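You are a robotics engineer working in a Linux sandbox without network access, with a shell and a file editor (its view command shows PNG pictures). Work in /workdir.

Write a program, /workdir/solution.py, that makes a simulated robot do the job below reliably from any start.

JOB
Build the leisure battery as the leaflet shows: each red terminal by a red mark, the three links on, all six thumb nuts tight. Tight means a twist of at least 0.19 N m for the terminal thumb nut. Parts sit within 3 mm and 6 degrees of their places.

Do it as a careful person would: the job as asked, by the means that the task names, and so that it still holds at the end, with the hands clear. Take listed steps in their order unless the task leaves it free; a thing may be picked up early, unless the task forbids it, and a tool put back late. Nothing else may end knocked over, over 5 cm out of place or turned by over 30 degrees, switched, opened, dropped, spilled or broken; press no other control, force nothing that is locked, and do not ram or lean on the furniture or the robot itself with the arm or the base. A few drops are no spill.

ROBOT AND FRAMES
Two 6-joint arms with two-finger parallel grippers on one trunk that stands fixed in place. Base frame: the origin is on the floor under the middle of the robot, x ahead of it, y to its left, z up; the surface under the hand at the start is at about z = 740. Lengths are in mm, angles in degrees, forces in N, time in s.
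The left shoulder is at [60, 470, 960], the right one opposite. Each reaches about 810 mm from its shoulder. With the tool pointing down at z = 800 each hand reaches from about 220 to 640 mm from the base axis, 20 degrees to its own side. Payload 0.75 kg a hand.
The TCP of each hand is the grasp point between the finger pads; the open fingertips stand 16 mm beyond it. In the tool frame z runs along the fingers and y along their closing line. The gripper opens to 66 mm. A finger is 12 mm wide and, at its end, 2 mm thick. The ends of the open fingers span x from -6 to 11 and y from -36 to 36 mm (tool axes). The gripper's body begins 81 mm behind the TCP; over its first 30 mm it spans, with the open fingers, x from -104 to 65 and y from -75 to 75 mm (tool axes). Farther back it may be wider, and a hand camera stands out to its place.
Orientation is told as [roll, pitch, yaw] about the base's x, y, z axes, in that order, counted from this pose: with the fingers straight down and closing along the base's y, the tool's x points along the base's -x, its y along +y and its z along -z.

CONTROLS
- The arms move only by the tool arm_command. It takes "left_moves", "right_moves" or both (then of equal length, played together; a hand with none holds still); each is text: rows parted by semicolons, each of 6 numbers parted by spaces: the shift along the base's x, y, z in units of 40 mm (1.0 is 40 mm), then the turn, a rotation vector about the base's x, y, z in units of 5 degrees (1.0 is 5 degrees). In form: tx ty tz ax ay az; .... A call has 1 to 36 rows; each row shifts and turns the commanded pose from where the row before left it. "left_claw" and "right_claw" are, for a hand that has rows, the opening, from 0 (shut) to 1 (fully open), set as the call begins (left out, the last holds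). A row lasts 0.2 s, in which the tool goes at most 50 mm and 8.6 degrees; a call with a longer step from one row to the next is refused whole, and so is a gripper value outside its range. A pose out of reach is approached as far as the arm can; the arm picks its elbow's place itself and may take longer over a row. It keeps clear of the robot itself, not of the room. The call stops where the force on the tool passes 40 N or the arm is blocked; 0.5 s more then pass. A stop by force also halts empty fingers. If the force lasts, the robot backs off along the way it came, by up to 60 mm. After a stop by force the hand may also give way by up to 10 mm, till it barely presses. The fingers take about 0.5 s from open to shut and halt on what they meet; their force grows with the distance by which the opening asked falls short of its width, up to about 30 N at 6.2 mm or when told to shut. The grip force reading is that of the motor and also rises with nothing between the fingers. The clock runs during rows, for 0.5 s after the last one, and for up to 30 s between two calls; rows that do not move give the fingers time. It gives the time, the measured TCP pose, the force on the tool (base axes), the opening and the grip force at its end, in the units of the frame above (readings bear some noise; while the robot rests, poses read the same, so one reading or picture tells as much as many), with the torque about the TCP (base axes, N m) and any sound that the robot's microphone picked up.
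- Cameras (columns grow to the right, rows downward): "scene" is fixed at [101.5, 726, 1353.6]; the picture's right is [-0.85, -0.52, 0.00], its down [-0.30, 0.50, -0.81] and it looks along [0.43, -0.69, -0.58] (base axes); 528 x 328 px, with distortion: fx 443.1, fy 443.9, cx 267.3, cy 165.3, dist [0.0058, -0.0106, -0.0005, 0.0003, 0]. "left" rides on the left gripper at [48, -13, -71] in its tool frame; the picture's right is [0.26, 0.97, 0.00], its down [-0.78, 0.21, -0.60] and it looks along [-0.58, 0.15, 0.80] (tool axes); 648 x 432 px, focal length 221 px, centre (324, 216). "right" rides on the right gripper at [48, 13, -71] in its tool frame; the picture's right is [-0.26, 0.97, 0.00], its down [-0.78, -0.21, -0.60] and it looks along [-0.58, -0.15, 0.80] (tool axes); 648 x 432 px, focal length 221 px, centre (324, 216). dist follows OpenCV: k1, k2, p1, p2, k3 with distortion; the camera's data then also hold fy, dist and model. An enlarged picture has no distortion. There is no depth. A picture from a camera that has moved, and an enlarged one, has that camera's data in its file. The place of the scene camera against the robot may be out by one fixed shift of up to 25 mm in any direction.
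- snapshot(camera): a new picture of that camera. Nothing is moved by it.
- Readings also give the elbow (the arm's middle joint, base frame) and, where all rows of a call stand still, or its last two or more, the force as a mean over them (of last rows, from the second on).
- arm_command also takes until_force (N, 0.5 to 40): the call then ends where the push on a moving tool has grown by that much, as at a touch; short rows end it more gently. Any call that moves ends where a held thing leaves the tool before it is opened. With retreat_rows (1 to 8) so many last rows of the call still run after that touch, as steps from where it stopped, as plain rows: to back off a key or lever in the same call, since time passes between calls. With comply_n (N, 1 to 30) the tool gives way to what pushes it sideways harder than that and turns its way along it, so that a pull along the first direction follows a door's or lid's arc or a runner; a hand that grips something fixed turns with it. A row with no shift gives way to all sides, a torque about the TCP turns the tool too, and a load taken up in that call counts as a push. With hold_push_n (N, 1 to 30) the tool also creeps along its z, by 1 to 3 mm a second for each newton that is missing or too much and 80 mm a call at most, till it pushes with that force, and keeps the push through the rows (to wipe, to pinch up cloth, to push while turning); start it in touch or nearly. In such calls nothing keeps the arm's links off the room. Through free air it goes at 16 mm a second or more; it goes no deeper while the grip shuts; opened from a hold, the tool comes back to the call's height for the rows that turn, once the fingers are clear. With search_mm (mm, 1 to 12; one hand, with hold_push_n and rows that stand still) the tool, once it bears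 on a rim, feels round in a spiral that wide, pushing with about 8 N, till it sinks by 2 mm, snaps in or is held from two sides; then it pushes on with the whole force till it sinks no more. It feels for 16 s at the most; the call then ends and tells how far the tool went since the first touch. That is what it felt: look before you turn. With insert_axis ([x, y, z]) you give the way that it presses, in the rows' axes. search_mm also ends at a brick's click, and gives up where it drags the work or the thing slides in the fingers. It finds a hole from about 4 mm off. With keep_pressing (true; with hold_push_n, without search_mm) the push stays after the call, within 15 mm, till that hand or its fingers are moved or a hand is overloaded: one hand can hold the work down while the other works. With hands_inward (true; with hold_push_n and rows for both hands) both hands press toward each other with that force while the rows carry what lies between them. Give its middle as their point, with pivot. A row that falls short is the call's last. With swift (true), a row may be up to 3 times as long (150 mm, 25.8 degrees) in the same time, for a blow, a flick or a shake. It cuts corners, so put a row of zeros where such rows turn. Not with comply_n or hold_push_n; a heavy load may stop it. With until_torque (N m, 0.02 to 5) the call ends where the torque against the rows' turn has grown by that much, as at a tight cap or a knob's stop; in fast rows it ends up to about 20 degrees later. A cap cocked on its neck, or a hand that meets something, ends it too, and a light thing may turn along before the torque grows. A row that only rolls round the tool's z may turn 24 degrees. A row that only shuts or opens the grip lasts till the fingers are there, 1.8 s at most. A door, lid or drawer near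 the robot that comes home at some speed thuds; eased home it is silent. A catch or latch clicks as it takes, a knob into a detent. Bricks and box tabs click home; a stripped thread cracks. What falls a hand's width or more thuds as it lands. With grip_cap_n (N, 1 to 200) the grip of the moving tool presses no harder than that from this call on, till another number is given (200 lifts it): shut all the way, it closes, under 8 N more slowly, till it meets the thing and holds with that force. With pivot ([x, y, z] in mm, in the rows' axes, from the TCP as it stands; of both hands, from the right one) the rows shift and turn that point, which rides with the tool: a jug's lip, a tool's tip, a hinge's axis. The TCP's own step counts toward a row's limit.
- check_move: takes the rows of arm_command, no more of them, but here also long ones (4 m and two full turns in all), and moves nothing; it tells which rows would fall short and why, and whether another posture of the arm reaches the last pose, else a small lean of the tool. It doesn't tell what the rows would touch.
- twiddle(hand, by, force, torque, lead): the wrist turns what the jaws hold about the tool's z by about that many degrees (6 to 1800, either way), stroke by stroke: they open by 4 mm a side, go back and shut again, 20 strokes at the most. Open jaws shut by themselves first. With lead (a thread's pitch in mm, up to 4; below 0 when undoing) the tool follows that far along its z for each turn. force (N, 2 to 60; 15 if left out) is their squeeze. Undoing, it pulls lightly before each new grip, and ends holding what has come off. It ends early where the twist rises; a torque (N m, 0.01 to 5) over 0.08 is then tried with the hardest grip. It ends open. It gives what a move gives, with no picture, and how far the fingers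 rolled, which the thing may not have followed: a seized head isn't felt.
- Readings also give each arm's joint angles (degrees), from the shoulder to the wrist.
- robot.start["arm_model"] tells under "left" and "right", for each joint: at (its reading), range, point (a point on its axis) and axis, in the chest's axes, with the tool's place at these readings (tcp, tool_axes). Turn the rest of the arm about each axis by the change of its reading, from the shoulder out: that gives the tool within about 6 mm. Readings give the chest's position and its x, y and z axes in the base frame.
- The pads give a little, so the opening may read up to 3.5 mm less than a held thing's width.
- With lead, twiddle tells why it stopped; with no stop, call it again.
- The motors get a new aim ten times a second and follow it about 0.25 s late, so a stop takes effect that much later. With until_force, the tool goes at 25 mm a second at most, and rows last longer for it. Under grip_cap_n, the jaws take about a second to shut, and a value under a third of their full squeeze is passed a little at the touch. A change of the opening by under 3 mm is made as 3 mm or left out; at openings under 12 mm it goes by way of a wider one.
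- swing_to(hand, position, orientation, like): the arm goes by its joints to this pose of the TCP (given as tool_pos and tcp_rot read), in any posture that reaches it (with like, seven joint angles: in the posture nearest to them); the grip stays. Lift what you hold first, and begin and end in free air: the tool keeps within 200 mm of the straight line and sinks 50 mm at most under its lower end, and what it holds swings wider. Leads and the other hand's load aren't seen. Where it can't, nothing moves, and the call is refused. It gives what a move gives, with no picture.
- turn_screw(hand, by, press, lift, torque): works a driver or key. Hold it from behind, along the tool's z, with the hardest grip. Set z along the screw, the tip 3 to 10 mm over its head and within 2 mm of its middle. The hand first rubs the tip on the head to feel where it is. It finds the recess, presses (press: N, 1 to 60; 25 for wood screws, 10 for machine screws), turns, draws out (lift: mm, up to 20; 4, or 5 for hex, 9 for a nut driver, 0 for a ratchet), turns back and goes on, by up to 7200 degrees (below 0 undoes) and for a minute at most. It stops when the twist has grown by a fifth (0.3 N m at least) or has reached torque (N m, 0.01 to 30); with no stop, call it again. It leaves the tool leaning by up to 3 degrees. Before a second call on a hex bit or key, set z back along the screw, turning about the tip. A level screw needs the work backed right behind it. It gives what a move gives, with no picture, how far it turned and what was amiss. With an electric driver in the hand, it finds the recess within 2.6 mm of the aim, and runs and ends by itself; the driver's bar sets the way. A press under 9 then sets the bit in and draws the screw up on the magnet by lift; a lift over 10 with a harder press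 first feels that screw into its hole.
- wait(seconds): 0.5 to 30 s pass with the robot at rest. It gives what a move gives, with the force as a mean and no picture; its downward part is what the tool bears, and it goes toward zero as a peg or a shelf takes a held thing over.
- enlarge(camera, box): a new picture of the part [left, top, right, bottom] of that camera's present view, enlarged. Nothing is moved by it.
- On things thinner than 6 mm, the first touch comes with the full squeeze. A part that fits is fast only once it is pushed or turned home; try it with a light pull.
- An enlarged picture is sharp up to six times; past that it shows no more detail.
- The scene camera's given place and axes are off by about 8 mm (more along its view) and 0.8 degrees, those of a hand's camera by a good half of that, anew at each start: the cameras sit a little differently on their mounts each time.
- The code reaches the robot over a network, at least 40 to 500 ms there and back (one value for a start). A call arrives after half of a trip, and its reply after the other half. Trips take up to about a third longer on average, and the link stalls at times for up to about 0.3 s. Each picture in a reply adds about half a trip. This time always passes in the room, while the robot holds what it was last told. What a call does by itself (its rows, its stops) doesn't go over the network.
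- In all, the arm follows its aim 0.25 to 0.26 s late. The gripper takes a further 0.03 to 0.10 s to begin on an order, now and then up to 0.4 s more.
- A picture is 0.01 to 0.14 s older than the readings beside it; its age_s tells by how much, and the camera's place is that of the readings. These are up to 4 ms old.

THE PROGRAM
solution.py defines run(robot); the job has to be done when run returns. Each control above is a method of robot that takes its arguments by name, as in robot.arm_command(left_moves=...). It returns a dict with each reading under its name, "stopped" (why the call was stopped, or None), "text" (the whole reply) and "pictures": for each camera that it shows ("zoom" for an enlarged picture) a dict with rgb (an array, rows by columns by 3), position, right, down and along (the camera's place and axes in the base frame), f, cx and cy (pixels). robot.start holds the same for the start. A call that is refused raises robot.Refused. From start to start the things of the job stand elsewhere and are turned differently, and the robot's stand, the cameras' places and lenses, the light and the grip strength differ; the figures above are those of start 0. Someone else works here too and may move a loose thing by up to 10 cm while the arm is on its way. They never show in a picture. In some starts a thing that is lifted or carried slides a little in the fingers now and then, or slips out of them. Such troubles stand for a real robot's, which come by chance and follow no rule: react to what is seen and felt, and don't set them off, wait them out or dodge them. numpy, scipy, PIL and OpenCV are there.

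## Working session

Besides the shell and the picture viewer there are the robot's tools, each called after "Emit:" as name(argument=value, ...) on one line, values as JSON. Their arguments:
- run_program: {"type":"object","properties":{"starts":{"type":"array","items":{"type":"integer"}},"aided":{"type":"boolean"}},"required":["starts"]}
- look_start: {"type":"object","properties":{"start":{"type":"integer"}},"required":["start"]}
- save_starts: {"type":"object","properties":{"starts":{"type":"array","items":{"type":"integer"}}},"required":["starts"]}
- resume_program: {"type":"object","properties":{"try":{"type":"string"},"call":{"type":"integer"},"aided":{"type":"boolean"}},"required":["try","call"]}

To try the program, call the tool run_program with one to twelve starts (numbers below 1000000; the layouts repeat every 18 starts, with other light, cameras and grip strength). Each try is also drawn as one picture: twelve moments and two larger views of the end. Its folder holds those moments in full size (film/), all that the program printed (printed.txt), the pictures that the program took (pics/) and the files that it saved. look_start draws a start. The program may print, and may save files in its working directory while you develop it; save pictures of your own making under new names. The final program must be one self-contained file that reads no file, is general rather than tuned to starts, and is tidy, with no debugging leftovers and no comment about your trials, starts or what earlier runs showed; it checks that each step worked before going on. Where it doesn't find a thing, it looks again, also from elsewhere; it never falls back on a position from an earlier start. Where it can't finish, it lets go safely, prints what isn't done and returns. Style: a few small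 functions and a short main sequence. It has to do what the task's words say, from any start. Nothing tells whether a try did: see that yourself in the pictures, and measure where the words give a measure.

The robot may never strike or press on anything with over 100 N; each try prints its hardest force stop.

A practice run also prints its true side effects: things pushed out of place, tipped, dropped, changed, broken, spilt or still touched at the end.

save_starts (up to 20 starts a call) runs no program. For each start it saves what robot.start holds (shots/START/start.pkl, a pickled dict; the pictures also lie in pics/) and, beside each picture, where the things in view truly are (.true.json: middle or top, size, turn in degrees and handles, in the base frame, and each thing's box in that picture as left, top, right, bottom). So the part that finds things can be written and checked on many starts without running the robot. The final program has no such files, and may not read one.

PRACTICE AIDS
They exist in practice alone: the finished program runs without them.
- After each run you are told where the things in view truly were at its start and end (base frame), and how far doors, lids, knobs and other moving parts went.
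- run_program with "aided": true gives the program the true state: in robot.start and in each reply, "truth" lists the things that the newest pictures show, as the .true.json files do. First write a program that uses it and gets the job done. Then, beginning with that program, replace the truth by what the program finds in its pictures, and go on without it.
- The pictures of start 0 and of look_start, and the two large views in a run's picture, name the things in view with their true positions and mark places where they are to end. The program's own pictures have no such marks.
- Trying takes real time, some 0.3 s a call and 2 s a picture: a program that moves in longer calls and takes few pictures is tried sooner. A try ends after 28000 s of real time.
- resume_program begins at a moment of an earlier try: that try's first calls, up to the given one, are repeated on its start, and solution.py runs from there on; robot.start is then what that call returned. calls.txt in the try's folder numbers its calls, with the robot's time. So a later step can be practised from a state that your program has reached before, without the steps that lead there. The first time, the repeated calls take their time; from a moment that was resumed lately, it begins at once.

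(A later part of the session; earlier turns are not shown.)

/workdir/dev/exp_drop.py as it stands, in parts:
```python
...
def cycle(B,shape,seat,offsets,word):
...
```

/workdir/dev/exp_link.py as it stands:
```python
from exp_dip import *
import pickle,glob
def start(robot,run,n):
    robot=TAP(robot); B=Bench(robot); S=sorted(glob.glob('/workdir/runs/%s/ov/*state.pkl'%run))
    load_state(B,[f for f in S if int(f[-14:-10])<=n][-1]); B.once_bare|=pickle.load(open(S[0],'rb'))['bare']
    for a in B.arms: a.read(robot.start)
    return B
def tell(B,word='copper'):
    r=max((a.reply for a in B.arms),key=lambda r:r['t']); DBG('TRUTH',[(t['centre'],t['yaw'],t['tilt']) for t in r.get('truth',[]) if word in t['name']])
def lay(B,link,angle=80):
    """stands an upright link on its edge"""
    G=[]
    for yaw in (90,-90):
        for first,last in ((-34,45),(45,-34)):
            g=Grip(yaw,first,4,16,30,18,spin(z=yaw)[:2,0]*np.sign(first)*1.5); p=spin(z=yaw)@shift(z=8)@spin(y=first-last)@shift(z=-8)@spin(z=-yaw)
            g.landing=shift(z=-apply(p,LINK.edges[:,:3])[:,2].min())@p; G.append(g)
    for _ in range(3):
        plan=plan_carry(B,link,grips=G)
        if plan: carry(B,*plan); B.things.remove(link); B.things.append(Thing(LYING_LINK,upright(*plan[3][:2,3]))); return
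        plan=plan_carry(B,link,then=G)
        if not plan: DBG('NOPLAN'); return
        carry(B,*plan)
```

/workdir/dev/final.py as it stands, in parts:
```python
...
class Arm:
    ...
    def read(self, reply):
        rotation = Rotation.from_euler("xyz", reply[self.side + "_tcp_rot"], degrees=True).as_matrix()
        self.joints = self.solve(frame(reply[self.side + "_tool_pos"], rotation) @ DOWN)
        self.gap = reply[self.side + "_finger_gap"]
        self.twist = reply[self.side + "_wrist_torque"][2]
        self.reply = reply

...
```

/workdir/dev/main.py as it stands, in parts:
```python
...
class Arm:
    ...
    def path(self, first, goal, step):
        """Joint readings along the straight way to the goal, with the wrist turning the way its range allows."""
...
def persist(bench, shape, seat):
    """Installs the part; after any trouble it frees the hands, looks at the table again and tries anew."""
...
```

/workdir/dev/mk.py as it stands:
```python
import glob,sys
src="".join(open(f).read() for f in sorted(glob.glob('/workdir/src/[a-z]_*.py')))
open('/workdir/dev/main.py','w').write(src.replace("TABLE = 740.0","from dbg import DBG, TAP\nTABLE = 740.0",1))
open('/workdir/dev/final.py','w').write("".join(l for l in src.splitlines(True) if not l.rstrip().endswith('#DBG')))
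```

```bash
cd /workdir; cat dev/exp_drop.py; cat dev/stub.py; tail -30 runs/052_start131/printed.txt; python3 -m pyflakes dev/final.py 2>&1 | head
```

```text
from exp_link import *
def truth_of(B,word):
    r=B.left.robot.last; T=r.get('truth',[]); c=[t for t in T if t['name']=='cell case']
    if not c: return None
    case=upright(*c[0]['centre'][:2],c[0]['yaw'])
    return [(apply(inv(case),t['centre']).round().tolist(),round((t['yaw']-c[0]['yaw']+180)%360-180),t['tilt']) for t in T if word in t['name'] and t['name']!='cell case' and (t['tilt']>3 or 765<t['centre'][2] and round(t['centre'][2]) not in (789,791,796,798,837,845))]
def drop(B,shape,seat,offset,yaw=0):
    """takes a part, holds it off its seat by the offset and opens the fingers"""
    arm=B.left; seat=fetch(B,shape,seat); part=arm.load
    travel(B,arm,holding(B,arm,seat,shift(*offset[:2],offset[2]+8)@spin(z=yaw)))
    try: compare(B,arm,part,seat)
    except Trouble: pass
    arm.reach(holding(B,arm,seat,shift(*offset)@spin(z=yaw)),2,arm.hold[:3,3],tries=2)
    arm.load,arm.weight=None,0.0; arm.grasp(arm.gap+10); arm.grasp(44); arm.move(shift(z=40)@arm.pose)
    B.things.remove(part); DBG('DROP',shape.name,np.array(offset,float),yaw,save=B)
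def cycle(B,shape,seat,offsets,word):
    for off in offsets:
        for attempt in range(3):
            try:
                if attempt: free_hands(B); B.survey()
                if part:=part_on(B,B.left,shape,seat): DBG('ON SEAT'); return
                if missing(B,shape): (recover_cell if shape.heavy else recover_small)(B,shape)
                set_right(B,shape); gather(B)
                drop(B,shape,seat,off[:3],off[3])
                look(B.left)
                DBG('TRUTH',truth_of(B,word)); break
            except (Trouble,ValueError,StopIteration) as e: DBG('TROUBLE',repr(e))
        else: DBG('GAVE UP'); return
import sys; sys.path[:0]=['/workdir/dev']
from main import *
python3.13: No module named pyflakes
```

```bash
cd /workdir; cat > solution.py <<'EOF'
import sys; sys.path[:0]=['/workdir/dev']
from exp_drop import *
def run(robot):
    B=start(robot,'048_start131',711)
    cycle(B,*STEPS[10],[(8,-12,30,0),(-8,15,30,0),(10,10,28,0)],'nut')
    print(persist(B,*STEPS[10]))
EOF
cat dev/exp_link.py | head -40
```

```text
from exp_dip import *
import pickle,glob
def start(robot,run,n):
    robot=TAP(robot); B=Bench(robot); S=sorted(glob.glob('/workdir/runs/%s/ov/*state.pkl'%run))
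    load_state(B,[f for f in S if int(f[-14:-10])<=n][-1]); B.once_bare|=pickle.load(open(S[0],'rb'))['bare']
    for a in B.arms: a.read(robot.start)
    return B
def tell(B,word='copper'):
    r=max((a.reply for a in B.arms),key=lambda r:r['t']); DBG('TRUTH',[(t['centre'],t['yaw'],t['tilt']) for t in r.get('truth',[]) if word in t['name']])
def lay(B,link,angle=80):
    """stands an upright link on its edge"""
    G=[]
    for yaw in (90,-90):
        for first,last in ((-34,45),(45,-34)):
            g=Grip(yaw,first,4,16,30,18,spin(z=yaw)[:2,0]*np.sign(first)*1.5); p=spin(z=yaw)@shift(z=8)@spin(y=first-last)@shift(z=-8)@spin(z=-yaw)
            g.landing=shift(z=-apply(p,LINK.edges[:,:3])[:,2].min())@p; G.append(g)
    for _ in range(3):
        plan=plan_carry(B,link,grips=G)
        if plan: carry(B,*plan); B.things.remove(link); B.things.append(Thing(LYING_LINK,upright(*plan[3][:2,3]))); return
        plan=plan_carry(B,link,then=G)
        if not plan: DBG('NOPLAN'); return
        carry(B,*plan)
```

Emit:
resume_program(try="048_start131", call=711, aided=true)

```text
start 131: the program ran to its end; ended at 1721 s after 356 calls; force stops 0; side effects: none; picture: runs/056_start131/film.png
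truly, at the start (base frame, mm): cell case middle [500.0, 233.0, 764.0], turned -78.0 degrees; minus end cell middle [430.0, 565.0, 791.0], turned -95.0 degrees; link cell middle [342.0, 462.0, 789.0], turned -118.0 degrees; link cell middle [341.0, 284.0, 789.0], turned -36.0 degrees; plus end cell middle [603.0, 540.0, 791.0], turned -11.0 degrees; copper cell link middle [349.0, 178.0, 746.0], turned -52.0 degrees; copper cell link middle [479.0, 47.0, 746.0], turned -95.0 degrees; copper cell link middle [545.0, 8.0, 746.0], turned -105.0 degrees; terminal thumb nut middle [267.0, -125.0, 751.0], turned -123.0 degrees; terminal thumb nut middle [333.0, -85.0, 751.0], turned -7.0 degrees; terminal thumb nut middle [363.0, 5.0, 751.0], turned -109.0 degrees; terminal thumb nut middle [415.0, -13.0, 751.0], turned -55.0 degrees; terminal thumb nut middle [525.0, -141.0, 751.0], turned 28.0 degrees; terminal thumb nut middle [488.0, -23.0, 751.0], turned 12.0 degrees; large burner lid middle [380.0, -240.0, 747.0], turned -90.0 degrees; small burner crown middle [366.0, -327.0, 750.0], turned -130.0 degrees
truly, at the end (base frame, mm): 
True
```

```bash
cd /workdir; cat runs/056_start131/printed.txt | tail; cut -c1-200 runs/056_start131/dbg.txt | grep -E "DROP|TRUTH|TROUBLE|GAVE|ON SEAT|pluck|stray|Looking" | head -40
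```

```text
True
37 DROP nut [  8. -12.  30.] 0
38 TRUTH None
54 stray nut 0.10 None
117 DROP nut [-8. 15. 30.] 0
118 TRUTH None
134 stray nut 0.39 [ -2. -15.  92.   0.]
140 pluck 0.00 75.00 23.50 [ 0.2 -0.1  0.5]
194 DROP nut [10. 10. 28.] 0
195 TRUTH None
211 stray nut 0.81 [ 29. -16.  85.   0.]
217 pluck 0.00 180.00 23.80 [ 0.3 -0.5  1.7]
```

View /workdir/runs/056_start131/film.png

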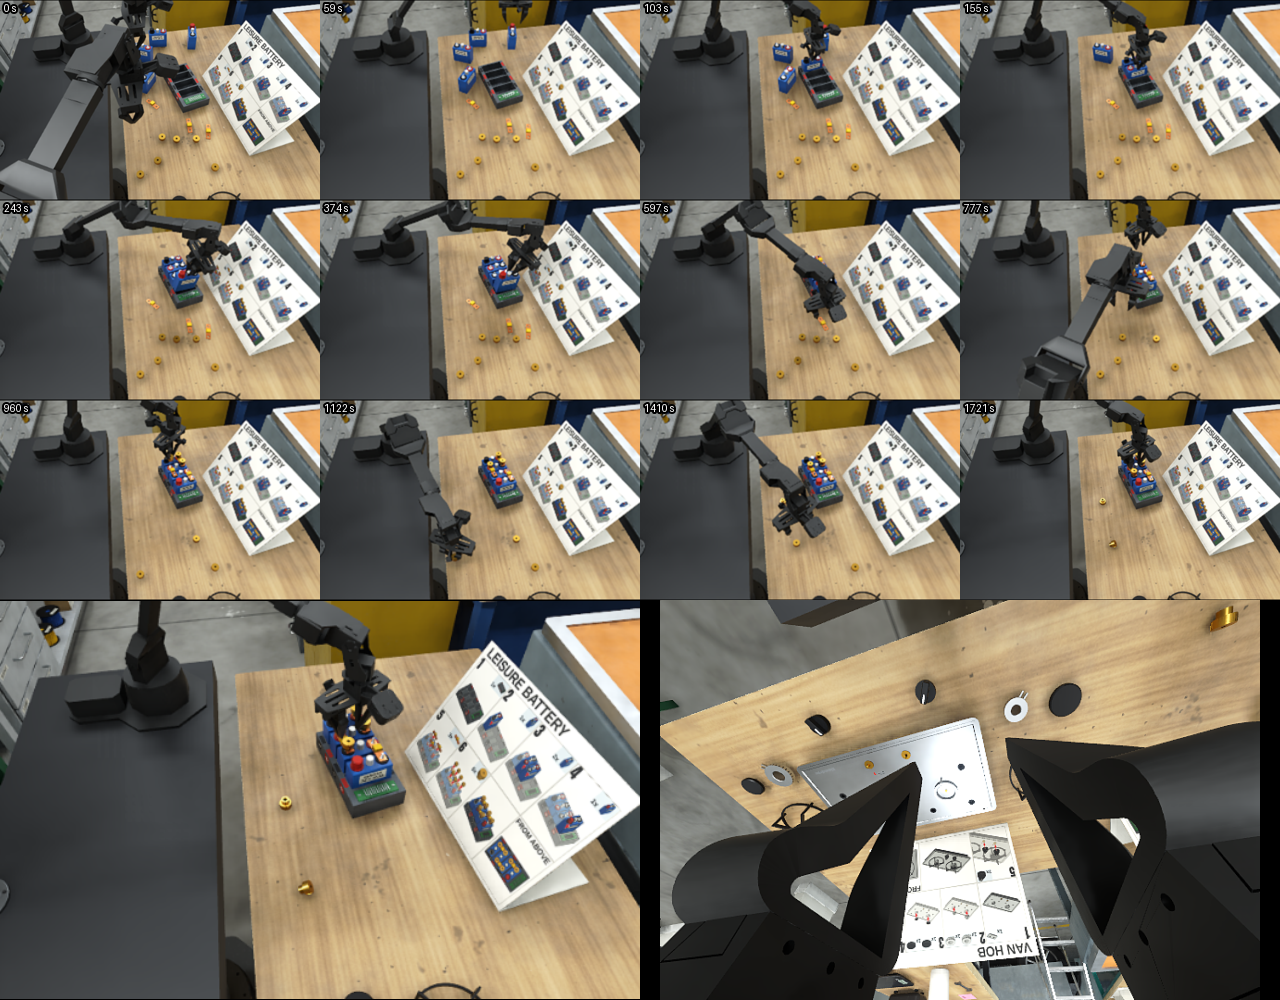

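```bash
cd /workdir; python3 dev/mk.py; cp dev/final.py solution.py; cp dev/final.py dev/final_v3.py; grep -n "DBG\|open(\|pickle\|truth" solution.py; python3 - <<'EOF'
import ast,re
s=open('/workdir/solution.py').read()
t=ast.parse(s)
names=[n.name for n in ast.walk(t) if isinstance(n,(ast.FunctionDef,ast.ClassDef))]
for n in t.body:
    if isinstance(n,ast.Assign):
        for x in ast.walk(n.targets[0]):
            if isinstance(x,ast.Name): names.append(x.id)
print([n for n in names if len(re.findall(r'\b'+n+r'\b',s))<2])
import importlib.util
sp=importlib.util.spec_from_file_location('s','/workdir/solution.py'); m=importlib.util.module_from_spec(sp); sp.loader.exec_module(m); print('ok',len(m.STEPS))
EOF
```

```text
[]
ok 13
```

Emit:
run_program(starts=[312,313,314,315,316,317,318,319,320,321,322,323])

```text
start 312: the program ran to its end; ended at 1522 s after 897 calls; force stops 1, the hardest at 40 N; side effects: none; picture: runs/057_start312/film.png
truly, at the start (base frame, mm): cell case middle [343.0, 98.0, 764.0], turned 168.0 degrees; minus end cell middle [229.0, 356.0, 791.0], turned 16.0 degrees; link cell middle [225.0, -29.0, 789.0], turned -101.0 degrees; link cell middle [350.0, 260.0, 789.0], turned 14.0 degrees; plus end cell middle [381.0, 376.0, 791.0], turned 154.0 degrees; copper cell link middle [293.0, -137.0, 746.0], turned -39.0 degrees; copper cell link middle [491.0, -142.0, 746.0], turned -101.0 degrees; copper cell link middle [350.0, -29.0, 746.0], turned 175.0 degrees; terminal thumb nut middle [246.0, -312.0, 751.0], turned 123.0 degrees; terminal thumb nut middle [324.0, -242.0, 751.0], turned 11.0 degrees; terminal thumb nut middle [299.0, -328.0, 751.0], turned 126.0 degrees; terminal thumb nut middle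 [421.0, -240.0, 751.0], turned -53.0 degrees; terminal thumb nut middle [386.0, -304.0, 751.0], turned -17.0 degrees; terminal thumb nut middle [526.0, -273.0, 751.0], turned 126.0 degrees; pan support middle [415.0, -490.0, 764.0], turned -95.0 degrees; large burner lid middle [280.0, -440.0, 747.0], turned -90.0 degrees
truly, at the end (base frame, mm): cell case middle [315.0, 149.0, 764.0], turned 166.0 degrees; minus end cell middle [399.0, 129.0, 798.0], turned 166.0 degrees; link cell middle [354.0, 139.0, 796.0], turned -14.0 degrees; link cell middle [309.0, 150.0, 796.0], turned 166.0 degrees; plus end cell middle [265.0, 161.0, 798.0], turned -14.0 degrees; copper cell link middle [339.0, 172.0, 837.0], turned 166.0 degrees; copper cell link middle [281.0, 128.0, 837.0], turned -13.0 degrees; copper cell link middle [371.0, 106.0, 837.0], turned -12.0 degrees; terminal thumb nut middle [360.0, 166.0, 845.0], turned -37.0 degrees; terminal thumb nut middle [392.0, 101.0, 845.0], turned 176.0 degrees; terminal thumb nut middle [316.0, 178.0, 845.0], turned -74.0 degrees; terminal thumb nut middle [347.0, 112.0, 845.0], turned 109.0 degrees; terminal thumb nut middle [303.0, 123.0, 845.0], turned 132.0 degrees; terminal thumb nut middle [259.0, 134.0, 845.0], turned -86.0 degrees; large burner lid middle [280.0, -440.0, 747.0], turned -90.0 degrees; pan support middle [415.0, -490.0, 764.0], turned -95.0 degrees
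Looking again: the link is not where it was
The battery is built.

start 313: the program ran to its end; ended at 1426 s after 874 calls; force stops 1, the hardest at 44 N; side effects: none; picture: runs/057_start313/film.png
truly, at the start (base frame, mm): cell case middle [491.0, 62.0, 764.0], turned 99.0 degrees; minus end cell middle [390.0, 352.0, 791.0], turned -22.0 degrees; link cell middle [297.0, 11.0, 789.0], turned -162.0 degrees; link cell middle [286.0, 247.0, 789.0], turned -146.0 degrees; plus end cell middle [534.0, 344.0, 791.0], turned 166.0 degrees; copper cell link middle [368.0, -152.0, 746.0], turned 86.0 degrees; copper cell link middle [422.0, -116.0, 746.0], turned 100.0 degrees; copper cell link middle [528.0, -148.0, 746.0], turned -87.0 degrees; terminal thumb nut middle [420.0, -291.0, 751.0], turned 128.0 degrees; terminal thumb nut middle [317.0, -185.0, 751.0], turned -33.0 degrees; terminal thumb nut middle [453.0, -353.0, 751.0], turned 43.0 degrees; terminal thumb nut middle [471.0, -232.0, 751.0], turned 162.0 degrees; terminal thumb nut middle [596.0, -241.0, 751.0], turned -106.0 degrees; terminal thumb nut middle [520.0, -218.0, 751.0], turned -63.0 degrees; large burner lid middle [380.0, -440.0, 747.0], turned -90.0 degrees
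truly, at the end (base frame, mm): cell case middle [410.0, 236.0, 764.0], turned 95.0 degrees; minus end cell middle [418.0, 150.0, 798.0], turned 96.0 degrees; link cell middle [413.0, 195.0, 796.0], turned -84.0 degrees; link cell middle [409.0, 242.0, 796.0], turned 95.0 degrees; plus end cell middle [405.0, 287.0, 798.0], turned -86.0 degrees; copper cell link middle [440.0, 221.0, 837.0], turned 94.0 degrees; copper cell link middle [389.0, 170.0, 837.0], turned 95.0 degrees; copper cell link middle [381.0, 262.0, 837.0], turned -86.0 degrees; terminal thumb nut middle [437.0, 244.0, 845.0], turned -49.0 degrees; terminal thumb nut middle [390.0, 147.0, 845.0], turned 14.0 degrees; terminal thumb nut middle [378.0, 285.0, 845.0], turned -140.0 degrees; terminal thumb nut middle [385.0, 192.0, 845.0], turned -27.0 degrees; terminal thumb nut middle [381.0, 239.0, 845.0], turned 72.0 degrees; terminal thumb nut middle [441.0, 198.0, 845.0], turned 114.0 degrees; large burner lid middle [380.0, -440.0, 747.0], turned -90.0 degrees; small burner crown middle [366.0, -526.0, 750.0], turned -130.0 degrees
The battery is built.

start 314: the program ran to its end; ended at 1495 s after 965 calls; force stops 0; side effects: none; picture: runs/057_start314/film.png
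truly, at the start (base frame, mm): cell case middle [421.0, 32.0, 764.0], turned -79.0 degrees; minus end cell middle [293.0, 351.0, 791.0], turned -154.0 degrees; link cell middle [524.0, 222.0, 789.0], turned -175.0 degrees; link cell middle [255.0, -54.0, 789.0], turned 86.0 degrees; plus end cell middle [508.0, 327.0, 791.0], turned -98.0 degrees; copper cell link middle [278.0, -149.0, 746.0], turned 53.0 degrees; copper cell link middle [378.0, -179.0, 746.0], turned -153.0 degrees; copper cell link middle [491.0, -159.0, 746.0], turned 123.0 degrees; terminal thumb nut middle [312.0, -306.0, 751.0], turned -153.0 degrees; terminal thumb nut middle [246.0, -231.0, 751.0], turned -101.0 degrees; terminal thumb nut middle [462.0, -323.0, 751.0], turned -149.0 degrees; terminal thumb nut middle [386.0, -279.0, 751.0], turned -154.0 degrees; terminal thumb nut middle [659.0, -235.0, 751.0], turned -159.0 degrees; terminal thumb nut middle [579.0, -226.0, 751.0], turned -85.0 degrees; pan support middle [465.0, -490.0, 764.0], turned -95.0 degrees; large burner lid middle [330.0, -440.0, 747.0], turned -90.0 degrees
truly, at the end (base frame, mm): cell case middle [380.0, 176.0, 764.0], turned -82.0 degrees; minus end cell middle [369.0, 261.0, 798.0], turned -82.0 degrees; link cell middle [382.0, 171.0, 796.0], turned -83.0 degrees; link cell middle [375.0, 216.0, 796.0], turned 98.0 degrees; plus end cell middle [386.0, 126.0, 798.0], turned 98.0 degrees; copper cell link middle [351.0, 189.0, 837.0], turned 98.0 degrees; copper cell link middle [411.0, 152.0, 837.0], turned 98.0 degrees; terminal thumb nut middle [409.0, 175.0, 845.0], turned 34.0 degrees; terminal thumb nut middle [347.0, 212.0, 845.0], turned 158.0 degrees; terminal thumb nut middle [414.0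, 129.0, 845.0], turned 17.0 degrees; terminal thumb nut middle [354.0, 167.0, 845.0], turned 73.0 degrees; large burner lid middle [330.0, -440.0, 747.0], turned -90.0 degrees; small burner crown middle [316.0, -527.0, 750.0], turned -130.0 degrees; pan support middle [465.0, -490.0, 764.0], turned -95.0 degrees
The battery is built.

start 315: the program ran to its end; ended at 1693 s after 917 calls; force stops 0; side effects: none; picture: runs/057_start315/film.png
truly, at the start (base frame, mm): cell case middle [506.0, 64.0, 764.0], turned -79.0 degrees; minus end cell middle [312.0, 266.0, 791.0], turned -62.0 degrees; link cell middle [528.0, 318.0, 789.0], turned 43.0 degrees; link cell middle [358.0, 161.0, 789.0], turned -5.0 degrees; plus end cell middle [410.0, 394.0, 791.0], turned 14.0 degrees; copper cell link middle [381.0, -211.0, 746.0], turned 145.0 degrees; copper cell link middle [464.0, -137.0, 746.0], turned -80.0 degrees; copper cell link middle [569.0, -142.0, 746.0], turned -66.0 degrees; terminal thumb nut middle [360.0, -362.0, 751.0], turned 105.0 degrees; terminal thumb nut middle [303.0, -229.0, 751.0], turned -18.0 degrees; terminal thumb nut middle [442.0, -358.0, 751.0], turned -67.0 degrees; terminal thumb nut middle [373.0, -103.0, 751.0], turned 28.0 degrees; terminal thumb nut middle [621.0, -319.0, 751.0], turned -6.0 degrees; terminal thumb nut middle [589.0, -213.0, 751.0], turned 35.0 degrees; battery leaflet middle [732.0, 73.0, 873.0], turned -97.0 degrees; large burner lid middle [380.0, -440.0, 747.0], turned -90.0 degrees
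truly, at the end (base frame, mm): cell case middle [454.0, 230.0, 764.0], turned -83.0 degrees; minus end cell middle [445.0, 315.0, 798.0], turned -83.0 degrees; link cell middle [454.0, 225.0, 796.0], turned -83.0 degrees; link cell middle [449.0, 270.0, 796.0], turned 97.0 degrees; plus end cell middle [459.0, 180.0, 798.0], turned 97.0 degrees; copper cell link middle [424.0, 244.0, 837.0], turned 96.0 degrees; copper cell link middle [476.0, 295.0, 837.0], turned -85.0 degrees; copper cell link middle [485.0, 205.0, 837.0], turned -83.0 degrees; terminal thumb nut middle [421.0, 267.0, 845.0], turned -76.0 degrees; terminal thumb nut middle [477.0, 274.0, 845.0], turned 52.0 degrees; terminal thumb nut middle [482.0, 228.0, 845.0], turned 109.0 degrees; terminal thumb nut middle [473.0, 319.0, 845.0], turned -143.0 degrees; terminal thumb nut middle [487.0, 183.0, 845.0], turned 174.0 degrees; terminal thumb nut middle [426.0, 222.0, 845.0], turned -140.0 degrees; large burner lid middle [380.0, -440.0, 747.0], turned -90.0 degrees; small burner crown middle [366.0, -527.0, 750.0], turned -130.0 degrees
Looking again: the nut is not where it was
The battery is built.

start 316: the program ran to its end; ended at 1382 s after 882 calls; force stops 0; side effects: none; picture: runs/057_start316/film.png
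truly, at the start (base frame, mm): cell case middle [482.0, 90.0, 764.0], turned -93.0 degrees; minus end cell middle [343.0, 429.0, 791.0], turned 163.0 degrees; link cell middle [280.0, 50.0, 789.0], turned 18.0 degrees; link cell middle [263.0, 201.0, 789.0], turned 6.0 degrees; plus end cell middle [378.0, 282.0, 791.0], turned 104.0 degrees; copper cell link middle [317.0, -89.0, 746.0], turned -172.0 degrees; copper cell link middle [385.0, -104.0, 746.0], turned -76.0 degrees; copper cell link middle [549.0, -131.0, 746.0], turned -74.0 degrees; terminal thumb nut middle [342.0, -264.0, 751.0], turned 121.0 degrees; terminal thumb nut middle [230.0, -164.0, 751.0], turned -91.0 degrees; terminal thumb nut middle [310.0, -319.0, 751.0], turned 6.0 degrees; terminal thumb nut middle [462.0, -109.0, 751.0], turned -79.0 degrees; terminal thumb nut middle [599.0, -312.0, 751.0], turned -92.0 degrees; terminal thumb nut middle [425.0, -175.0, 751.0], turned -99.0 degrees; battery leaflet middle [700.0, 56.0, 873.0], turned -87.0 degrees; large burner lid middle [330.0, -390.0, 747.0], turned -90.0 degrees
truly, at the end (base frame, mm): cell case middle [466.0, 224.0, 764.0], turned -94.0 degrees; minus end cell middle [472.0, 311.0, 798.0], turned -94.0 degrees; link cell middle [468.0, 266.0, 796.0], turned 86.0 degrees; link cell middle [465.0, 220.0, 796.0], turned -94.0 degrees; plus end cell middle [462.0, 174.0, 798.0], turned 86.0 degrees; copper cell link middle [499.0, 285.0, 837.0], turned 87.0 degrees; copper cell link middle [439.0, 245.0, 837.0], turned -93.0 degrees; copper cell link middle [492.0, 193.0, 837.0], turned -92.0 degrees; terminal thumb nut middle [437.0, 222.0, 845.0], turned 179.0 degrees; terminal thumb nut middle [500.0, 309.0, 845.0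], turned -171.0 degrees; terminal thumb nut middle [493.0, 217.0, 845.0], turned -35.0 degrees; terminal thumb nut middle [496.0, 264.0, 845.0], turned 110.0 degrees; terminal thumb nut middle [490.0, 172.0, 845.0], turned 85.0 degrees; terminal thumb nut middle [441.0, 268.0, 845.0], turned 86.0 degrees; small burner crown middle [316.0, -477.0, 750.0], turned -130.0 degrees; large burner lid middle [330.0, -390.0, 747.0], turned -90.0 degrees
The battery is built.

start 317: the program ran to its end; ended at 1510 s after 896 calls; force stops 1, the hardest at 42 N; side effects: none; picture: runs/057_start317/film.png
truly, at the start (base frame, mm): cell case middle [387.0, -23.0, 764.0], turned -84.0 degrees; minus end cell middle [330.0, 251.0, 791.0], turned 14.0 degrees; link cell middle [198.0, -75.0, 789.0], turned 0.0 degrees; link cell middle [535.0, 261.0, 789.0], turned 111.0 degrees; plus end cell middle [528.0, 357.0, 791.0], turned 103.0 degrees; copper cell link middle [258.0, -89.0, 746.0], turned 55.0 degrees; copper cell link middle [363.0, -220.0, 746.0], turned -79.0 degrees; copper cell link middle [455.0, -188.0, 746.0], turned 41.0 degrees; terminal thumb nut middle [321.0, -422.0, 751.0], turned 171.0 degrees; terminal thumb nut middle [207.0, -298.0, 751.0], turned -9.0 degrees; terminal thumb nut middle [277.0, -274.0, 751.0], turned 136.0 degrees; terminal thumb nut middle [312.0, -222.0, 751.0], turned 150.0 degrees; terminal thumb nut middle [496.0, -343.0, 751.0], turned -142.0 degrees; terminal thumb nut middle [327.0, -322.0, 751.0], turned 10.0 degrees; pan support middle [415.0, -540.0, 764.0], turned -95.0 degrees; large burner lid middle [280.0, -490.0, 747.0], turned -90.0 degrees
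truly, at the end (base frame, mm): cell case middle [246.0, 69.0, 764.0], turned -84.0 degrees; minus end cell middle [236.0, 155.0, 798.0], turned -83.0 degrees; link cell middle [246.0, 64.0, 796.0], turned -84.0 degrees; link cell middle [241.0, 109.0, 796.0], turned 97.0 degrees; plus end cell middle [250.0, 19.0, 798.0], turned 96.0 degrees; copper cell link middle [267.0, 134.0, 837.0], turned 98.0 degrees; copper cell link middle [214.0, 83.0, 837.0], turned -83.0 degrees; copper cell link middle [275.0, 44.0, 837.0], turned 97.0 degrees; terminal thumb nut middle [278.0, 22.0, 845.0], turned 170.0 degrees; terminal thumb nut middle [213.0, 106.0, 845.0], turned -105.0 degrees; terminal thumb nut middle [268.0, 112.0, 845.0], turned 134.0 degrees; terminal thumb nut middle [264.0, 158.0, 845.0], turned -103.0 degrees; terminal thumb nut middle [273.0, 68.0, 845.0], turned -140.0 degrees; terminal thumb nut middle [218.0, 61.0, 845.0], turned 14.0 degrees; large burner lid middle [280.0, -490.0, 747.0], turned -90.0 degrees; pan support middle [415.0, -540.0, 764.0], turned -95.0 degrees
The battery is built.

start 318: the program ran to its end; ended at 1392 s after 901 calls; force stops 2, the hardest at 40 N; side effects: none; picture: runs/057_start318/film.png
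truly, at the start (base frame, mm): cell case middle [495.0, -35.0, 764.0], turned -88.0 degrees; minus end cell middle [565.0, 328.0, 791.0], turned -59.0 degrees; link cell middle [327.0, 290.0, 789.0], turned 90.0 degrees; link cell middle [537.0, 205.0, 789.0], turned 79.0 degrees; plus end cell middle [340.0, 106.0, 791.0], turned -143.0 degrees; copper cell link middle [341.0, -132.0, 746.0], turned 56.0 degrees; copper cell link middle [542.0, -219.0, 746.0], turned 84.0 degrees; copper cell link middle [606.0, -128.0, 746.0], turned 109.0 degrees; terminal thumb nut middle [272.0, -239.0, 751.0], turned -80.0 degrees; terminal thumb nut middle [390.0, -288.0, 751.0], turned -42.0 degrees; terminal thumb nut middle [471.0, -369.0, 751.0], turned 60.0 degrees; terminal thumb nut middle [420.0, -191.0, 751.0], turned -106.0 degrees; terminal thumb nut middle [652.0, -254.0, 751.0], turned 134.0 degrees; terminal thumb nut middle [439.0, -271.0, 751.0], turned 111.0 degrees; large burner lid middle [380.0, -490.0, 747.0], turned -90.0 degrees; pan support middle [515.0, -540.0, 764.0], turned -95.0 degrees
truly, at the end (base frame, mm): cell case middle [361.0, 126.0, 764.0], turned -87.0 degrees; minus end cell middle [357.0, 212.0, 798.0], turned -87.0 degrees; link cell middle [361.0, 122.0, 796.0], turned -87.0 degrees; link cell middle [359.0, 167.0, 796.0], turned 93.0 degrees; plus end cell middle [363.0, 76.0, 798.0], turned 93.0 degrees; copper cell link middle [386.0, 190.0, 837.0], turned 95.0 degrees; copper cell link middle [389.0, 99.0, 837.0], turned 94.0 degrees; copper cell link middle [332.0, 142.0, 837.0], turned 95.0 degrees; terminal thumb nut middle [385.0, 214.0, 845.0], turned 99.0 degrees; terminal thumb nut middle [331.0, 165.0, 845.0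], turned 127.0 degrees; terminal thumb nut middle [389.0, 123.0, 845.0], turned -127.0 degrees; terminal thumb nut middle [387.0, 168.0, 845.0], turned 60.0 degrees; terminal thumb nut middle [391.0, 77.0, 845.0], turned -36.0 degrees; terminal thumb nut middle [333.0, 120.0, 845.0], turned -90.0 degrees; large burner lid middle [380.0, -490.0, 747.0], turned -90.0 degrees; small burner crown middle [366.0, -576.0, 750.0], turned -130.0 degrees
The battery is built.

start 319: the program ran to its end; ended at 1512 s after 949 calls; force stops 1, the hardest at 40 N; side effects: none; picture: runs/057_start319/film.png
truly, at the start (base frame, mm): cell case middle [517.0, 28.0, 764.0], turned -103.0 degrees; minus end cell middle [270.0, 338.0, 791.0], turned 3.0 degrees; link cell middle [316.0, 105.0, 789.0], turned -67.0 degrees; link cell middle [431.0, 233.0, 789.0], turned -35.0 degrees; plus end cell middle [602.0, 331.0, 791.0], turned 59.0 degrees; copper cell link middle [279.0, -83.0, 746.0], turned -8.0 degrees; copper cell link middle [419.0, -165.0, 746.0], turned -89.0 degrees; copper cell link middle [571.0, -201.0, 746.0], turned -31.0 degrees; terminal thumb nut middle [399.0, -334.0, 751.0], turned -109.0 degrees; terminal thumb nut middle [287.0, -186.0, 751.0], turned 46.0 degrees; terminal thumb nut middle [452.0, -314.0, 751.0], turned -101.0 degrees; terminal thumb nut middle [421.0, -230.0, 751.0], turned -115.0 degrees; terminal thumb nut middle [380.0, -282.0, 751.0], turned 28.0 degrees; terminal thumb nut middle [499.0, -285.0, 751.0], turned 25.0 degrees; large burner lid middle [380.0, -440.0, 747.0], turned -90.0 degrees; battery leaflet middle [735.0, -86.0, 873.0], turned -90.0 degrees
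truly, at the end (base frame, mm): cell case middle [438.0, 210.0, 764.0], turned -108.0 degrees; minus end cell middle [465.0, 292.0, 798.0], turned -108.0 degrees; link cell middle [451.0, 249.0, 796.0], turned 73.0 degrees; link cell middle [437.0, 206.0, 796.0], turned -108.0 degrees; plus end cell middle [422.0, 162.0, 798.0], turned 72.0 degrees; copper cell link middle [485.0, 261.0, 837.0], turned -106.0 degrees; copper cell link middle [418.0, 235.0, 837.0], turned -108.0 degrees; copper cell link middle [456.0, 175.0, 837.0], turned -107.0 degrees; terminal thumb nut middle [410.0, 214.0, 845.0], turned 69.0 degrees; terminal thumb nut middle [492.0, 284.0, 845.0], turned -131.0 degrees; terminal thumb nut middle [449.0, 154.0, 845.0], turned 74.0 degrees; terminal thumb nut middle [478.0, 241.0, 845.0], turned 71.0 degrees; terminal thumb nut middle [424.0, 257.0, 845.0], turned -147.0 degrees; terminal thumb nut middle [463.0, 197.0, 845.0], turned -163.0 degrees; large burner lid middle [380.0, -440.0, 747.0], turned -90.0 degrees; small burner crown middle [366.0, -527.0, 750.0], turned -130.0 degrees
Looking again: the link is not where it was
The battery is built.

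start 320: the program ran to its end; ended at 1726 s after 866 calls; force stops 3, the hardest at 40 N; side effects: none; picture: runs/057_start320/film.png
truly, at the start (base frame, mm): cell case middle [380.0, 122.0, 764.0], turned 4.0 degrees; minus end cell middle [355.0, 566.0, 791.0], turned -87.0 degrees; link cell middle [363.0, 472.0, 789.0], turned -61.0 degrees; link cell middle [337.0, 304.0, 789.0], turned 175.0 degrees; plus end cell middle [493.0, 265.0, 791.0], turned -152.0 degrees; copper cell link middle [312.0, 3.0, 746.0], turned -104.0 degrees; copper cell link middle [410.0, 0.0, 746.0], turned -89.0 degrees; copper cell link middle [509.0, -8.0, 746.0], turned -145.0 degrees; terminal thumb nut middle [357.0, -139.0, 751.0], turned 21.0 degrees; terminal thumb nut middle [298.0, -84.0, 751.0], turned 30.0 degrees; terminal thumb nut middle [340.0, -200.0, 751.0], turned 2.0 degrees; terminal thumb nut middle [396.0, -66.0, 751.0], turned -128.0 degrees; terminal thumb nut middle [487.0, -83.0, 751.0], turned 155.0 degrees; terminal thumb nut middle [549.0, -115.0, 751.0], turned 18.0 degrees; large burner lid middle [330.0, -290.0, 747.0], turned -90.0 degrees; pan support middle [465.0, -340.0, 764.0], turned -95.0 degrees
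truly, at the end (base frame, mm): cell case middle [377.0, 130.0, 764.0], turned 9.0 degrees; minus end cell middle [291.0, 117.0, 798.0], turned 9.0 degrees; link cell middle [337.0, 123.0, 796.0], turned -171.0 degrees; link cell middle [382.0, 131.0, 796.0], turned 8.0 degrees; plus end cell middle [427.0, 138.0, 798.0], turned -171.0 degrees; copper cell link middle [364.0, 100.0, 837.0], turned 7.0 degrees; copper cell link middle [311.0, 148.0, 837.0], turned 5.0 degrees; copper cell link middle [401.0, 162.0, 837.0], turned 8.0 degrees; terminal thumb nut middle [341.0, 96.0, 845.0], turned 178.0 degrees; terminal thumb nut middle [287.0, 144.0, 845.0], turned -166.0 degrees; terminal thumb nut middle [378.0, 159.0, 845.0], turned 172.0 degrees; terminal thumb nut middle [332.0, 151.0, 845.0], turned 42.0 degrees; terminal thumb nut middle [386.0, 104.0, 845.0], turned -33.0 degrees; terminal thumb nut middle [422.0, 166.0, 845.0], turned -129.0 degrees; small burner crown middle [316.0, -377.0, 750.0], turned -130.0 degrees; large burner lid middle [330.0, -290.0, 747.0], turned -90.0 degrees
The battery is built.

start 321: the program ran to its end; ended at 1801 s after 1074 calls; force stops 3, the hardest at 42 N; side effects: none; picture: runs/057_start321/film.png
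truly, at the start (base frame, mm): cell case middle [426.0, 100.0, 764.0], turned 92.0 degrees; minus end cell middle [488.0, 404.0, 791.0], turned -111.0 degrees; link cell middle [627.0, 428.0, 789.0], turned 119.0 degrees; link cell middle [361.0, 296.0, 789.0], turned 19.0 degrees; plus end cell middle [593.0, 141.0, 791.0], turned 42.0 degrees; copper cell link middle [436.0, -87.0, 746.0], turned 141.0 degrees; copper cell link middle [507.0, -150.0, 746.0], turned -96.0 degrees; copper cell link middle [548.0, -55.0, 746.0], turned -26.0 degrees; terminal thumb nut middle [411.0, -172.0, 751.0], turned -7.0 degrees; terminal thumb nut middle [411.0, -241.0, 751.0], turned 98.0 degrees; terminal thumb nut middle [386.0, -290.0, 751.0], turned 6.0 degrees; terminal thumb nut middle [504.0, -220.0, 751.0], turned 61.0 degrees; terminal thumb nut middle [590.0, -287.0, 751.0], turned -146.0 degrees; terminal thumb nut middle [649.0, -179.0, 751.0], turned -146.0 degrees; large burner lid middle [430.0, -390.0, 747.0], turned -90.0 degrees
truly, at the end (base frame, mm): cell case middle [363.0, 236.0, 764.0], turned 91.0 degrees; minus end cell middle [365.0, 149.0, 798.0], turned 92.0 degrees; link cell middle [363.0, 242.0, 796.0], turned 91.0 degrees; link cell middle [364.0, 195.0, 796.0], turned -88.0 degrees; plus end cell middle [362.0, 287.0, 798.0], turned -90.0 degrees; copper cell link middle [337.0, 172.0, 837.0], turned 92.0 degrees; copper cell link middle [336.0, 265.0, 837.0], turned -89.0 degrees; copper cell link middle [392.0, 219.0, 837.0], turned -92.0 degrees; terminal thumb nut middle [337.0, 149.0, 845.0], turned 159.0 degrees; terminal thumb nut middle [336.0, 194.0, 845.0], turned -84.0 degrees; terminal thumb nut middle [391.0, 242.0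, 845.0], turned -169.0 degrees; terminal thumb nut middle [392.0, 196.0, 845.0], turned -123.0 degrees; terminal thumb nut middle [334.0, 287.0, 845.0], turned 37.0 degrees; terminal thumb nut middle [335.0, 241.0, 845.0], turned 29.0 degrees; small burner crown middle [416.0, -477.0, 750.0], turned -130.0 degrees; large burner lid middle [430.0, -390.0, 747.0], turned -90.0 degrees
Looking again: the plus cell has swivelled in the fingers
Looking again: the plus cell has swivelled in the fingers
The battery is built.

start 322: the program ran to its end; ended at 1711 s after 1013 calls; force stops 0; side effects: none; picture: runs/057_start322/film.png
truly, at the start (base frame, mm): cell case middle [410.0, -32.0, 764.0], turned -90.0 degrees; minus end cell middle [258.0, 13.0, 791.0], turned 4.0 degrees; link cell middle [488.0, 200.0, 789.0], turned -170.0 degrees; link cell middle [254.0, 287.0, 789.0], turned -120.0 degrees; plus end cell middle [381.0, 255.0, 791.0], turned 72.0 degrees; copper cell link middle [299.0, -130.0, 746.0], turned -101.0 degrees; copper cell link middle [407.0, -201.0, 746.0], turned 84.0 degrees; copper cell link middle [465.0, -222.0, 746.0], turned 78.0 degrees; terminal thumb nut middle [442.0, -382.0, 751.0], turned -105.0 degrees; terminal thumb nut middle [356.0, -285.0, 751.0], turned 19.0 degrees; terminal thumb nut middle [331.0, -226.0, 751.0], turned 160.0 degrees; terminal thumb nut middle [415.0, -279.0, 751.0], turned -52.0 degrees; terminal thumb nut middle [609.0, -315.0, 751.0], turned 149.0 degrees; terminal thumb nut middle [490.0, -304.0, 751.0], turned -136.0 degrees; large burner lid middle [330.0, -490.0, 747.0], turned -90.0 degrees; pan support middle [465.0, -540.0, 764.0], turned -95.0 degrees
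truly, at the end (base frame, mm): cell case middle [251.0, 62.0, 764.0], turned -90.0 degrees; minus end cell middle [250.0, 149.0, 798.0], turned -90.0 degrees; link cell middle [250.0, 58.0, 796.0], turned -90.0 degrees; link cell middle [250.0, 103.0, 796.0], turned 91.0 degrees; plus end cell middle [250.0, 12.0, 798.0], turned 90.0 degrees; copper cell link middle [278.0, 125.0, 837.0], turned -89.0 degrees; copper cell link middle [221.0, 79.0, 837.0], turned 89.0 degrees; copper cell link middle [277.0, 35.0, 837.0], turned 91.0 degrees; terminal thumb nut middle [278.0, 58.0, 845.0], turned -105.0 degrees; terminal thumb nut middle [278.0, 103.0, 845.0], turned 14.0 degrees; terminal thumb nut middle [278.0, 149.0, 845.0], turned 155.0 degrees; terminal thumb nut middle [222.0, 102.0, 845.0], turned -58.0 degrees; terminal thumb nut middle [278.0, 12.0, 845.0], turned 139.0 degrees; terminal thumb nut middle [222.0, 57.0, 845.0], turned -144.0 degrees; large burner lid middle [330.0, -490.0, 747.0], turned -90.0 degrees; small burner crown middle [316.0, -577.0, 750.0], turned -130.0 degrees
Looking again: the link cell slipped out of the fingers
Looking again: the link slipped out of the fingers
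Looking again: the link is not where it was
The battery is built.

start 323: the program ran to its end; ended at 1474 s after 784 calls; force stops 1, the hardest at 40 N; side effects: none; picture: runs/057_start323/film.png
truly, at the start (base frame, mm): cell case middle [344.0, 160.0, 764.0], turned -176.0 degrees; minus end cell middle [389.0, 469.0, 791.0], turned -139.0 degrees; link cell middle [487.0, 302.0, 789.0], turned -37.0 degrees; link cell middle [325.0, 294.0, 789.0], turned 150.0 degrees; plus end cell middle [522.0, 464.0, 791.0], turned 0.0 degrees; copper cell link middle [232.0, 20.0, 746.0], turned 78.0 degrees; copper cell link middle [316.0, 51.0, 746.0], turned 167.0 degrees; copper cell link middle [450.0, 38.0, 746.0], turned -75.0 degrees; terminal thumb nut middle [224.0, -65.0, 751.0], turned -41.0 degrees; terminal thumb nut middle [349.0, -122.0, 751.0], turned -161.0 degrees; terminal thumb nut middle [422.0, -191.0, 751.0], turned -57.0 degrees; terminal thumb nut middle [328.0, -54.0, 751.0], turned -96.0 degrees; terminal thumb nut middle [511.0, -124.0, 751.0], turned -163.0 degrees; terminal thumb nut middle [413.0, -38.0, 751.0], turned -167.0 degrees; large burner lid middle [330.0, -340.0, 747.0], turned -90.0 degrees; battery leaflet middle [652.0, 109.0, 873.0], turned -90.0 degrees
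truly, at the end (base frame, mm): cell case middle [341.0, 165.0, 764.0], turned -176.0 degrees; minus end cell middle [427.0, 172.0, 798.0], turned -176.0 degrees; link cell middle [335.0, 166.0, 796.0], turned -176.0 degrees; link cell middle [381.0, 168.0, 796.0], turned 4.0 degrees; plus end cell middle [290.0, 162.0, 798.0], turned 4.0 degrees; copper cell link middle [356.0, 194.0, 837.0], turned -176.0 degrees; copper cell link middle [314.0, 135.0, 837.0], turned -176.0 degrees; copper cell link middle [406.0, 143.0, 837.0], turned 6.0 degrees; terminal thumb nut middle [429.0, 144.0, 845.0], turned -113.0 degrees; terminal thumb nut middle [333.0, 194.0, 845.0], turned 10.0 degrees; terminal thumb nut middle [291.0, 134.0, 845.0], turned 103.0 degrees; terminal thumb nut middle [383.0, 141.0, 845.0], turned -53.0 degrees; terminal thumb nut middle [337.0, 138.0, 845.0], turned -6.0 degrees; terminal thumb nut middle [379.0, 196.0, 845.0], turned 0.0 degrees; small burner crown middle [316.0, -426.0, 750.0], turned -130.0 degrees; large burner lid middle [330.0, -340.0, 747.0], turned -90.0 degrees
The battery is built.
```

```bash
cd /workdir; cmp solution.py dev/final_v3.py && echo same; ls runs/057_start314 runs/057_start314/film; ls runs/057_start314/pics | tail -6; tail -12 runs/057_start314/calls.txt | cut -c1-260
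```

```text
same
runs/057_start314:
calls.txt
film
film.png
pics
printed.txt
solution.py

runs/057_start314/film:
00_0s.png
01_65s.png
02_102s.png
03_161s.png
04_251s.png
05_350s.png
06_533s.png
07_694s.png
08_866s.png
09_1070s.png
10_1255s.png
11_1495s.png
980_zoom.json
980_zoom.png
986_zoom.json
986_zoom.png
992_zoom.json
992_zoom.png
954 1482.5 s arm_command
955 1483.5 s arm_command
956 1484.4 s arm_command
957 1485.4 s arm_command
958 1486.3 s arm_command
959 1487.5 s arm_command
960 1488.6 s arm_command
961 1488.7 s enlarge
962 1490.3 s arm_command
963 1491.5 s arm_command
964 1494.5 s arm_command
965 1495.4 s arm_command
```

View /workdir/runs/057_start314/film.png

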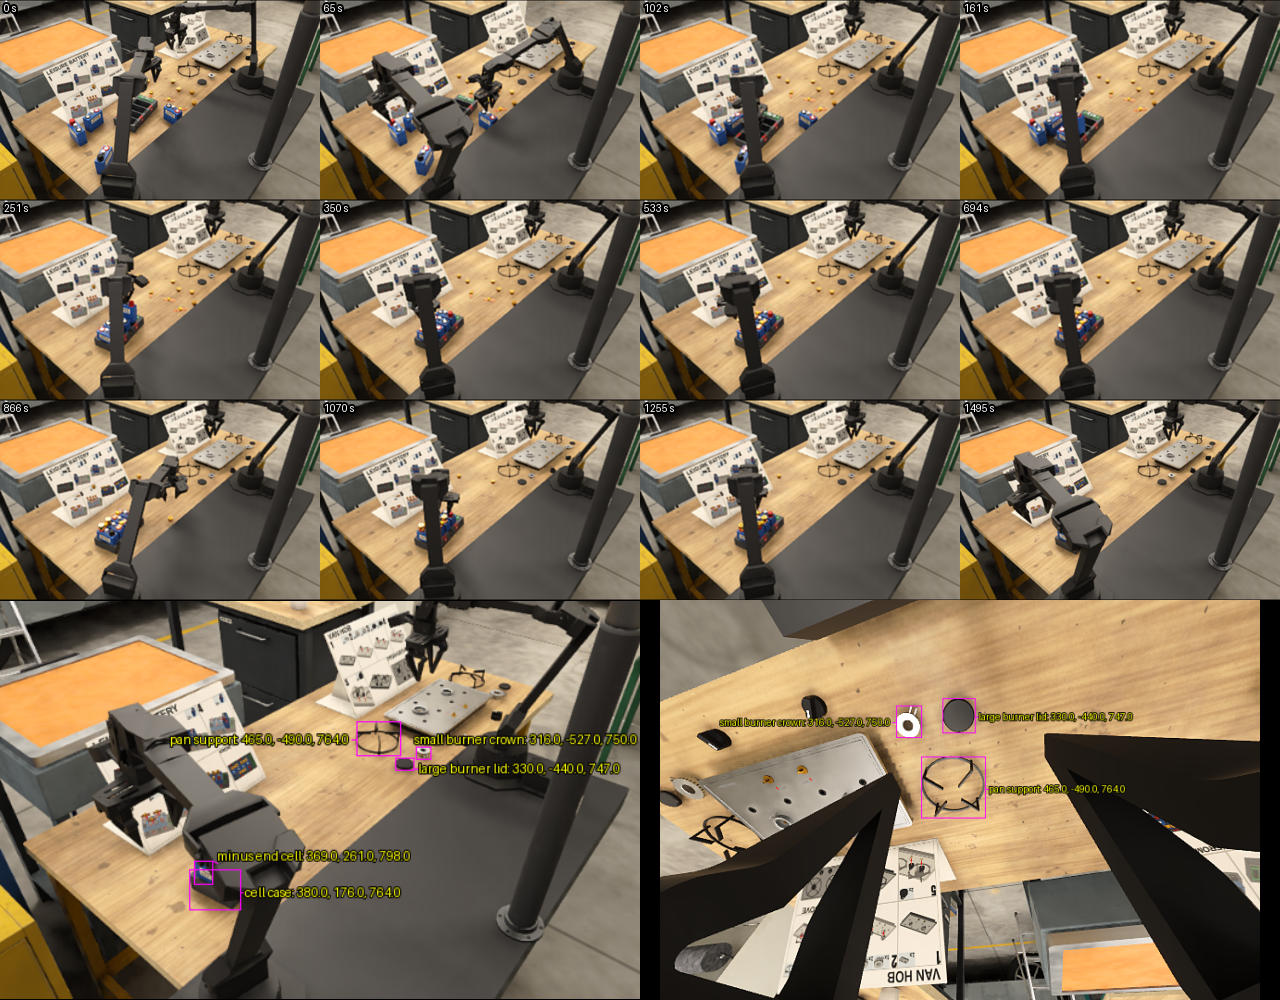

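```bash
cd /workdir; python3 - <<'EOF'
import glob,os,cv2,numpy as np
tiles=[]
for s in range(312,324):
    f=sorted(glob.glob('runs/057_start%d/pics/*_zoom.png'%s),key=lambda p:int(os.path.basename(p).split('_')[0]))[-1]
    im=cv2.resize(cv2.imread(f),(486,324),interpolation=cv2.INTER_AREA)
    cv2.putText(im,str(s),(5,25),0,0.9,(0,255,0),2); tiles.append(im)
cv2.imwrite('tmp/ends057.png',np.vstack([np.hstack(tiles[i:i+3]) for i in range(0,12,3)]))
fs=sorted(glob.glob('runs/057_start314/pics/*_zoom.png'),key=lambda p:int(os.path.basename(p).split('_')[0]))
print(len(fs),fs[-1])
ims=[cv2.resize(cv2.imread(f),(648,432)) for f in (fs[-1],fs[-4],fs[-8],fs[-12])]
cv2.imwrite('tmp/end314.png',np.vstack([np.hstack(ims[:2]),np.hstack(ims[2:])]))
EOF
```

```text
165 runs/057_start314/pics/1024_zoom.png
```

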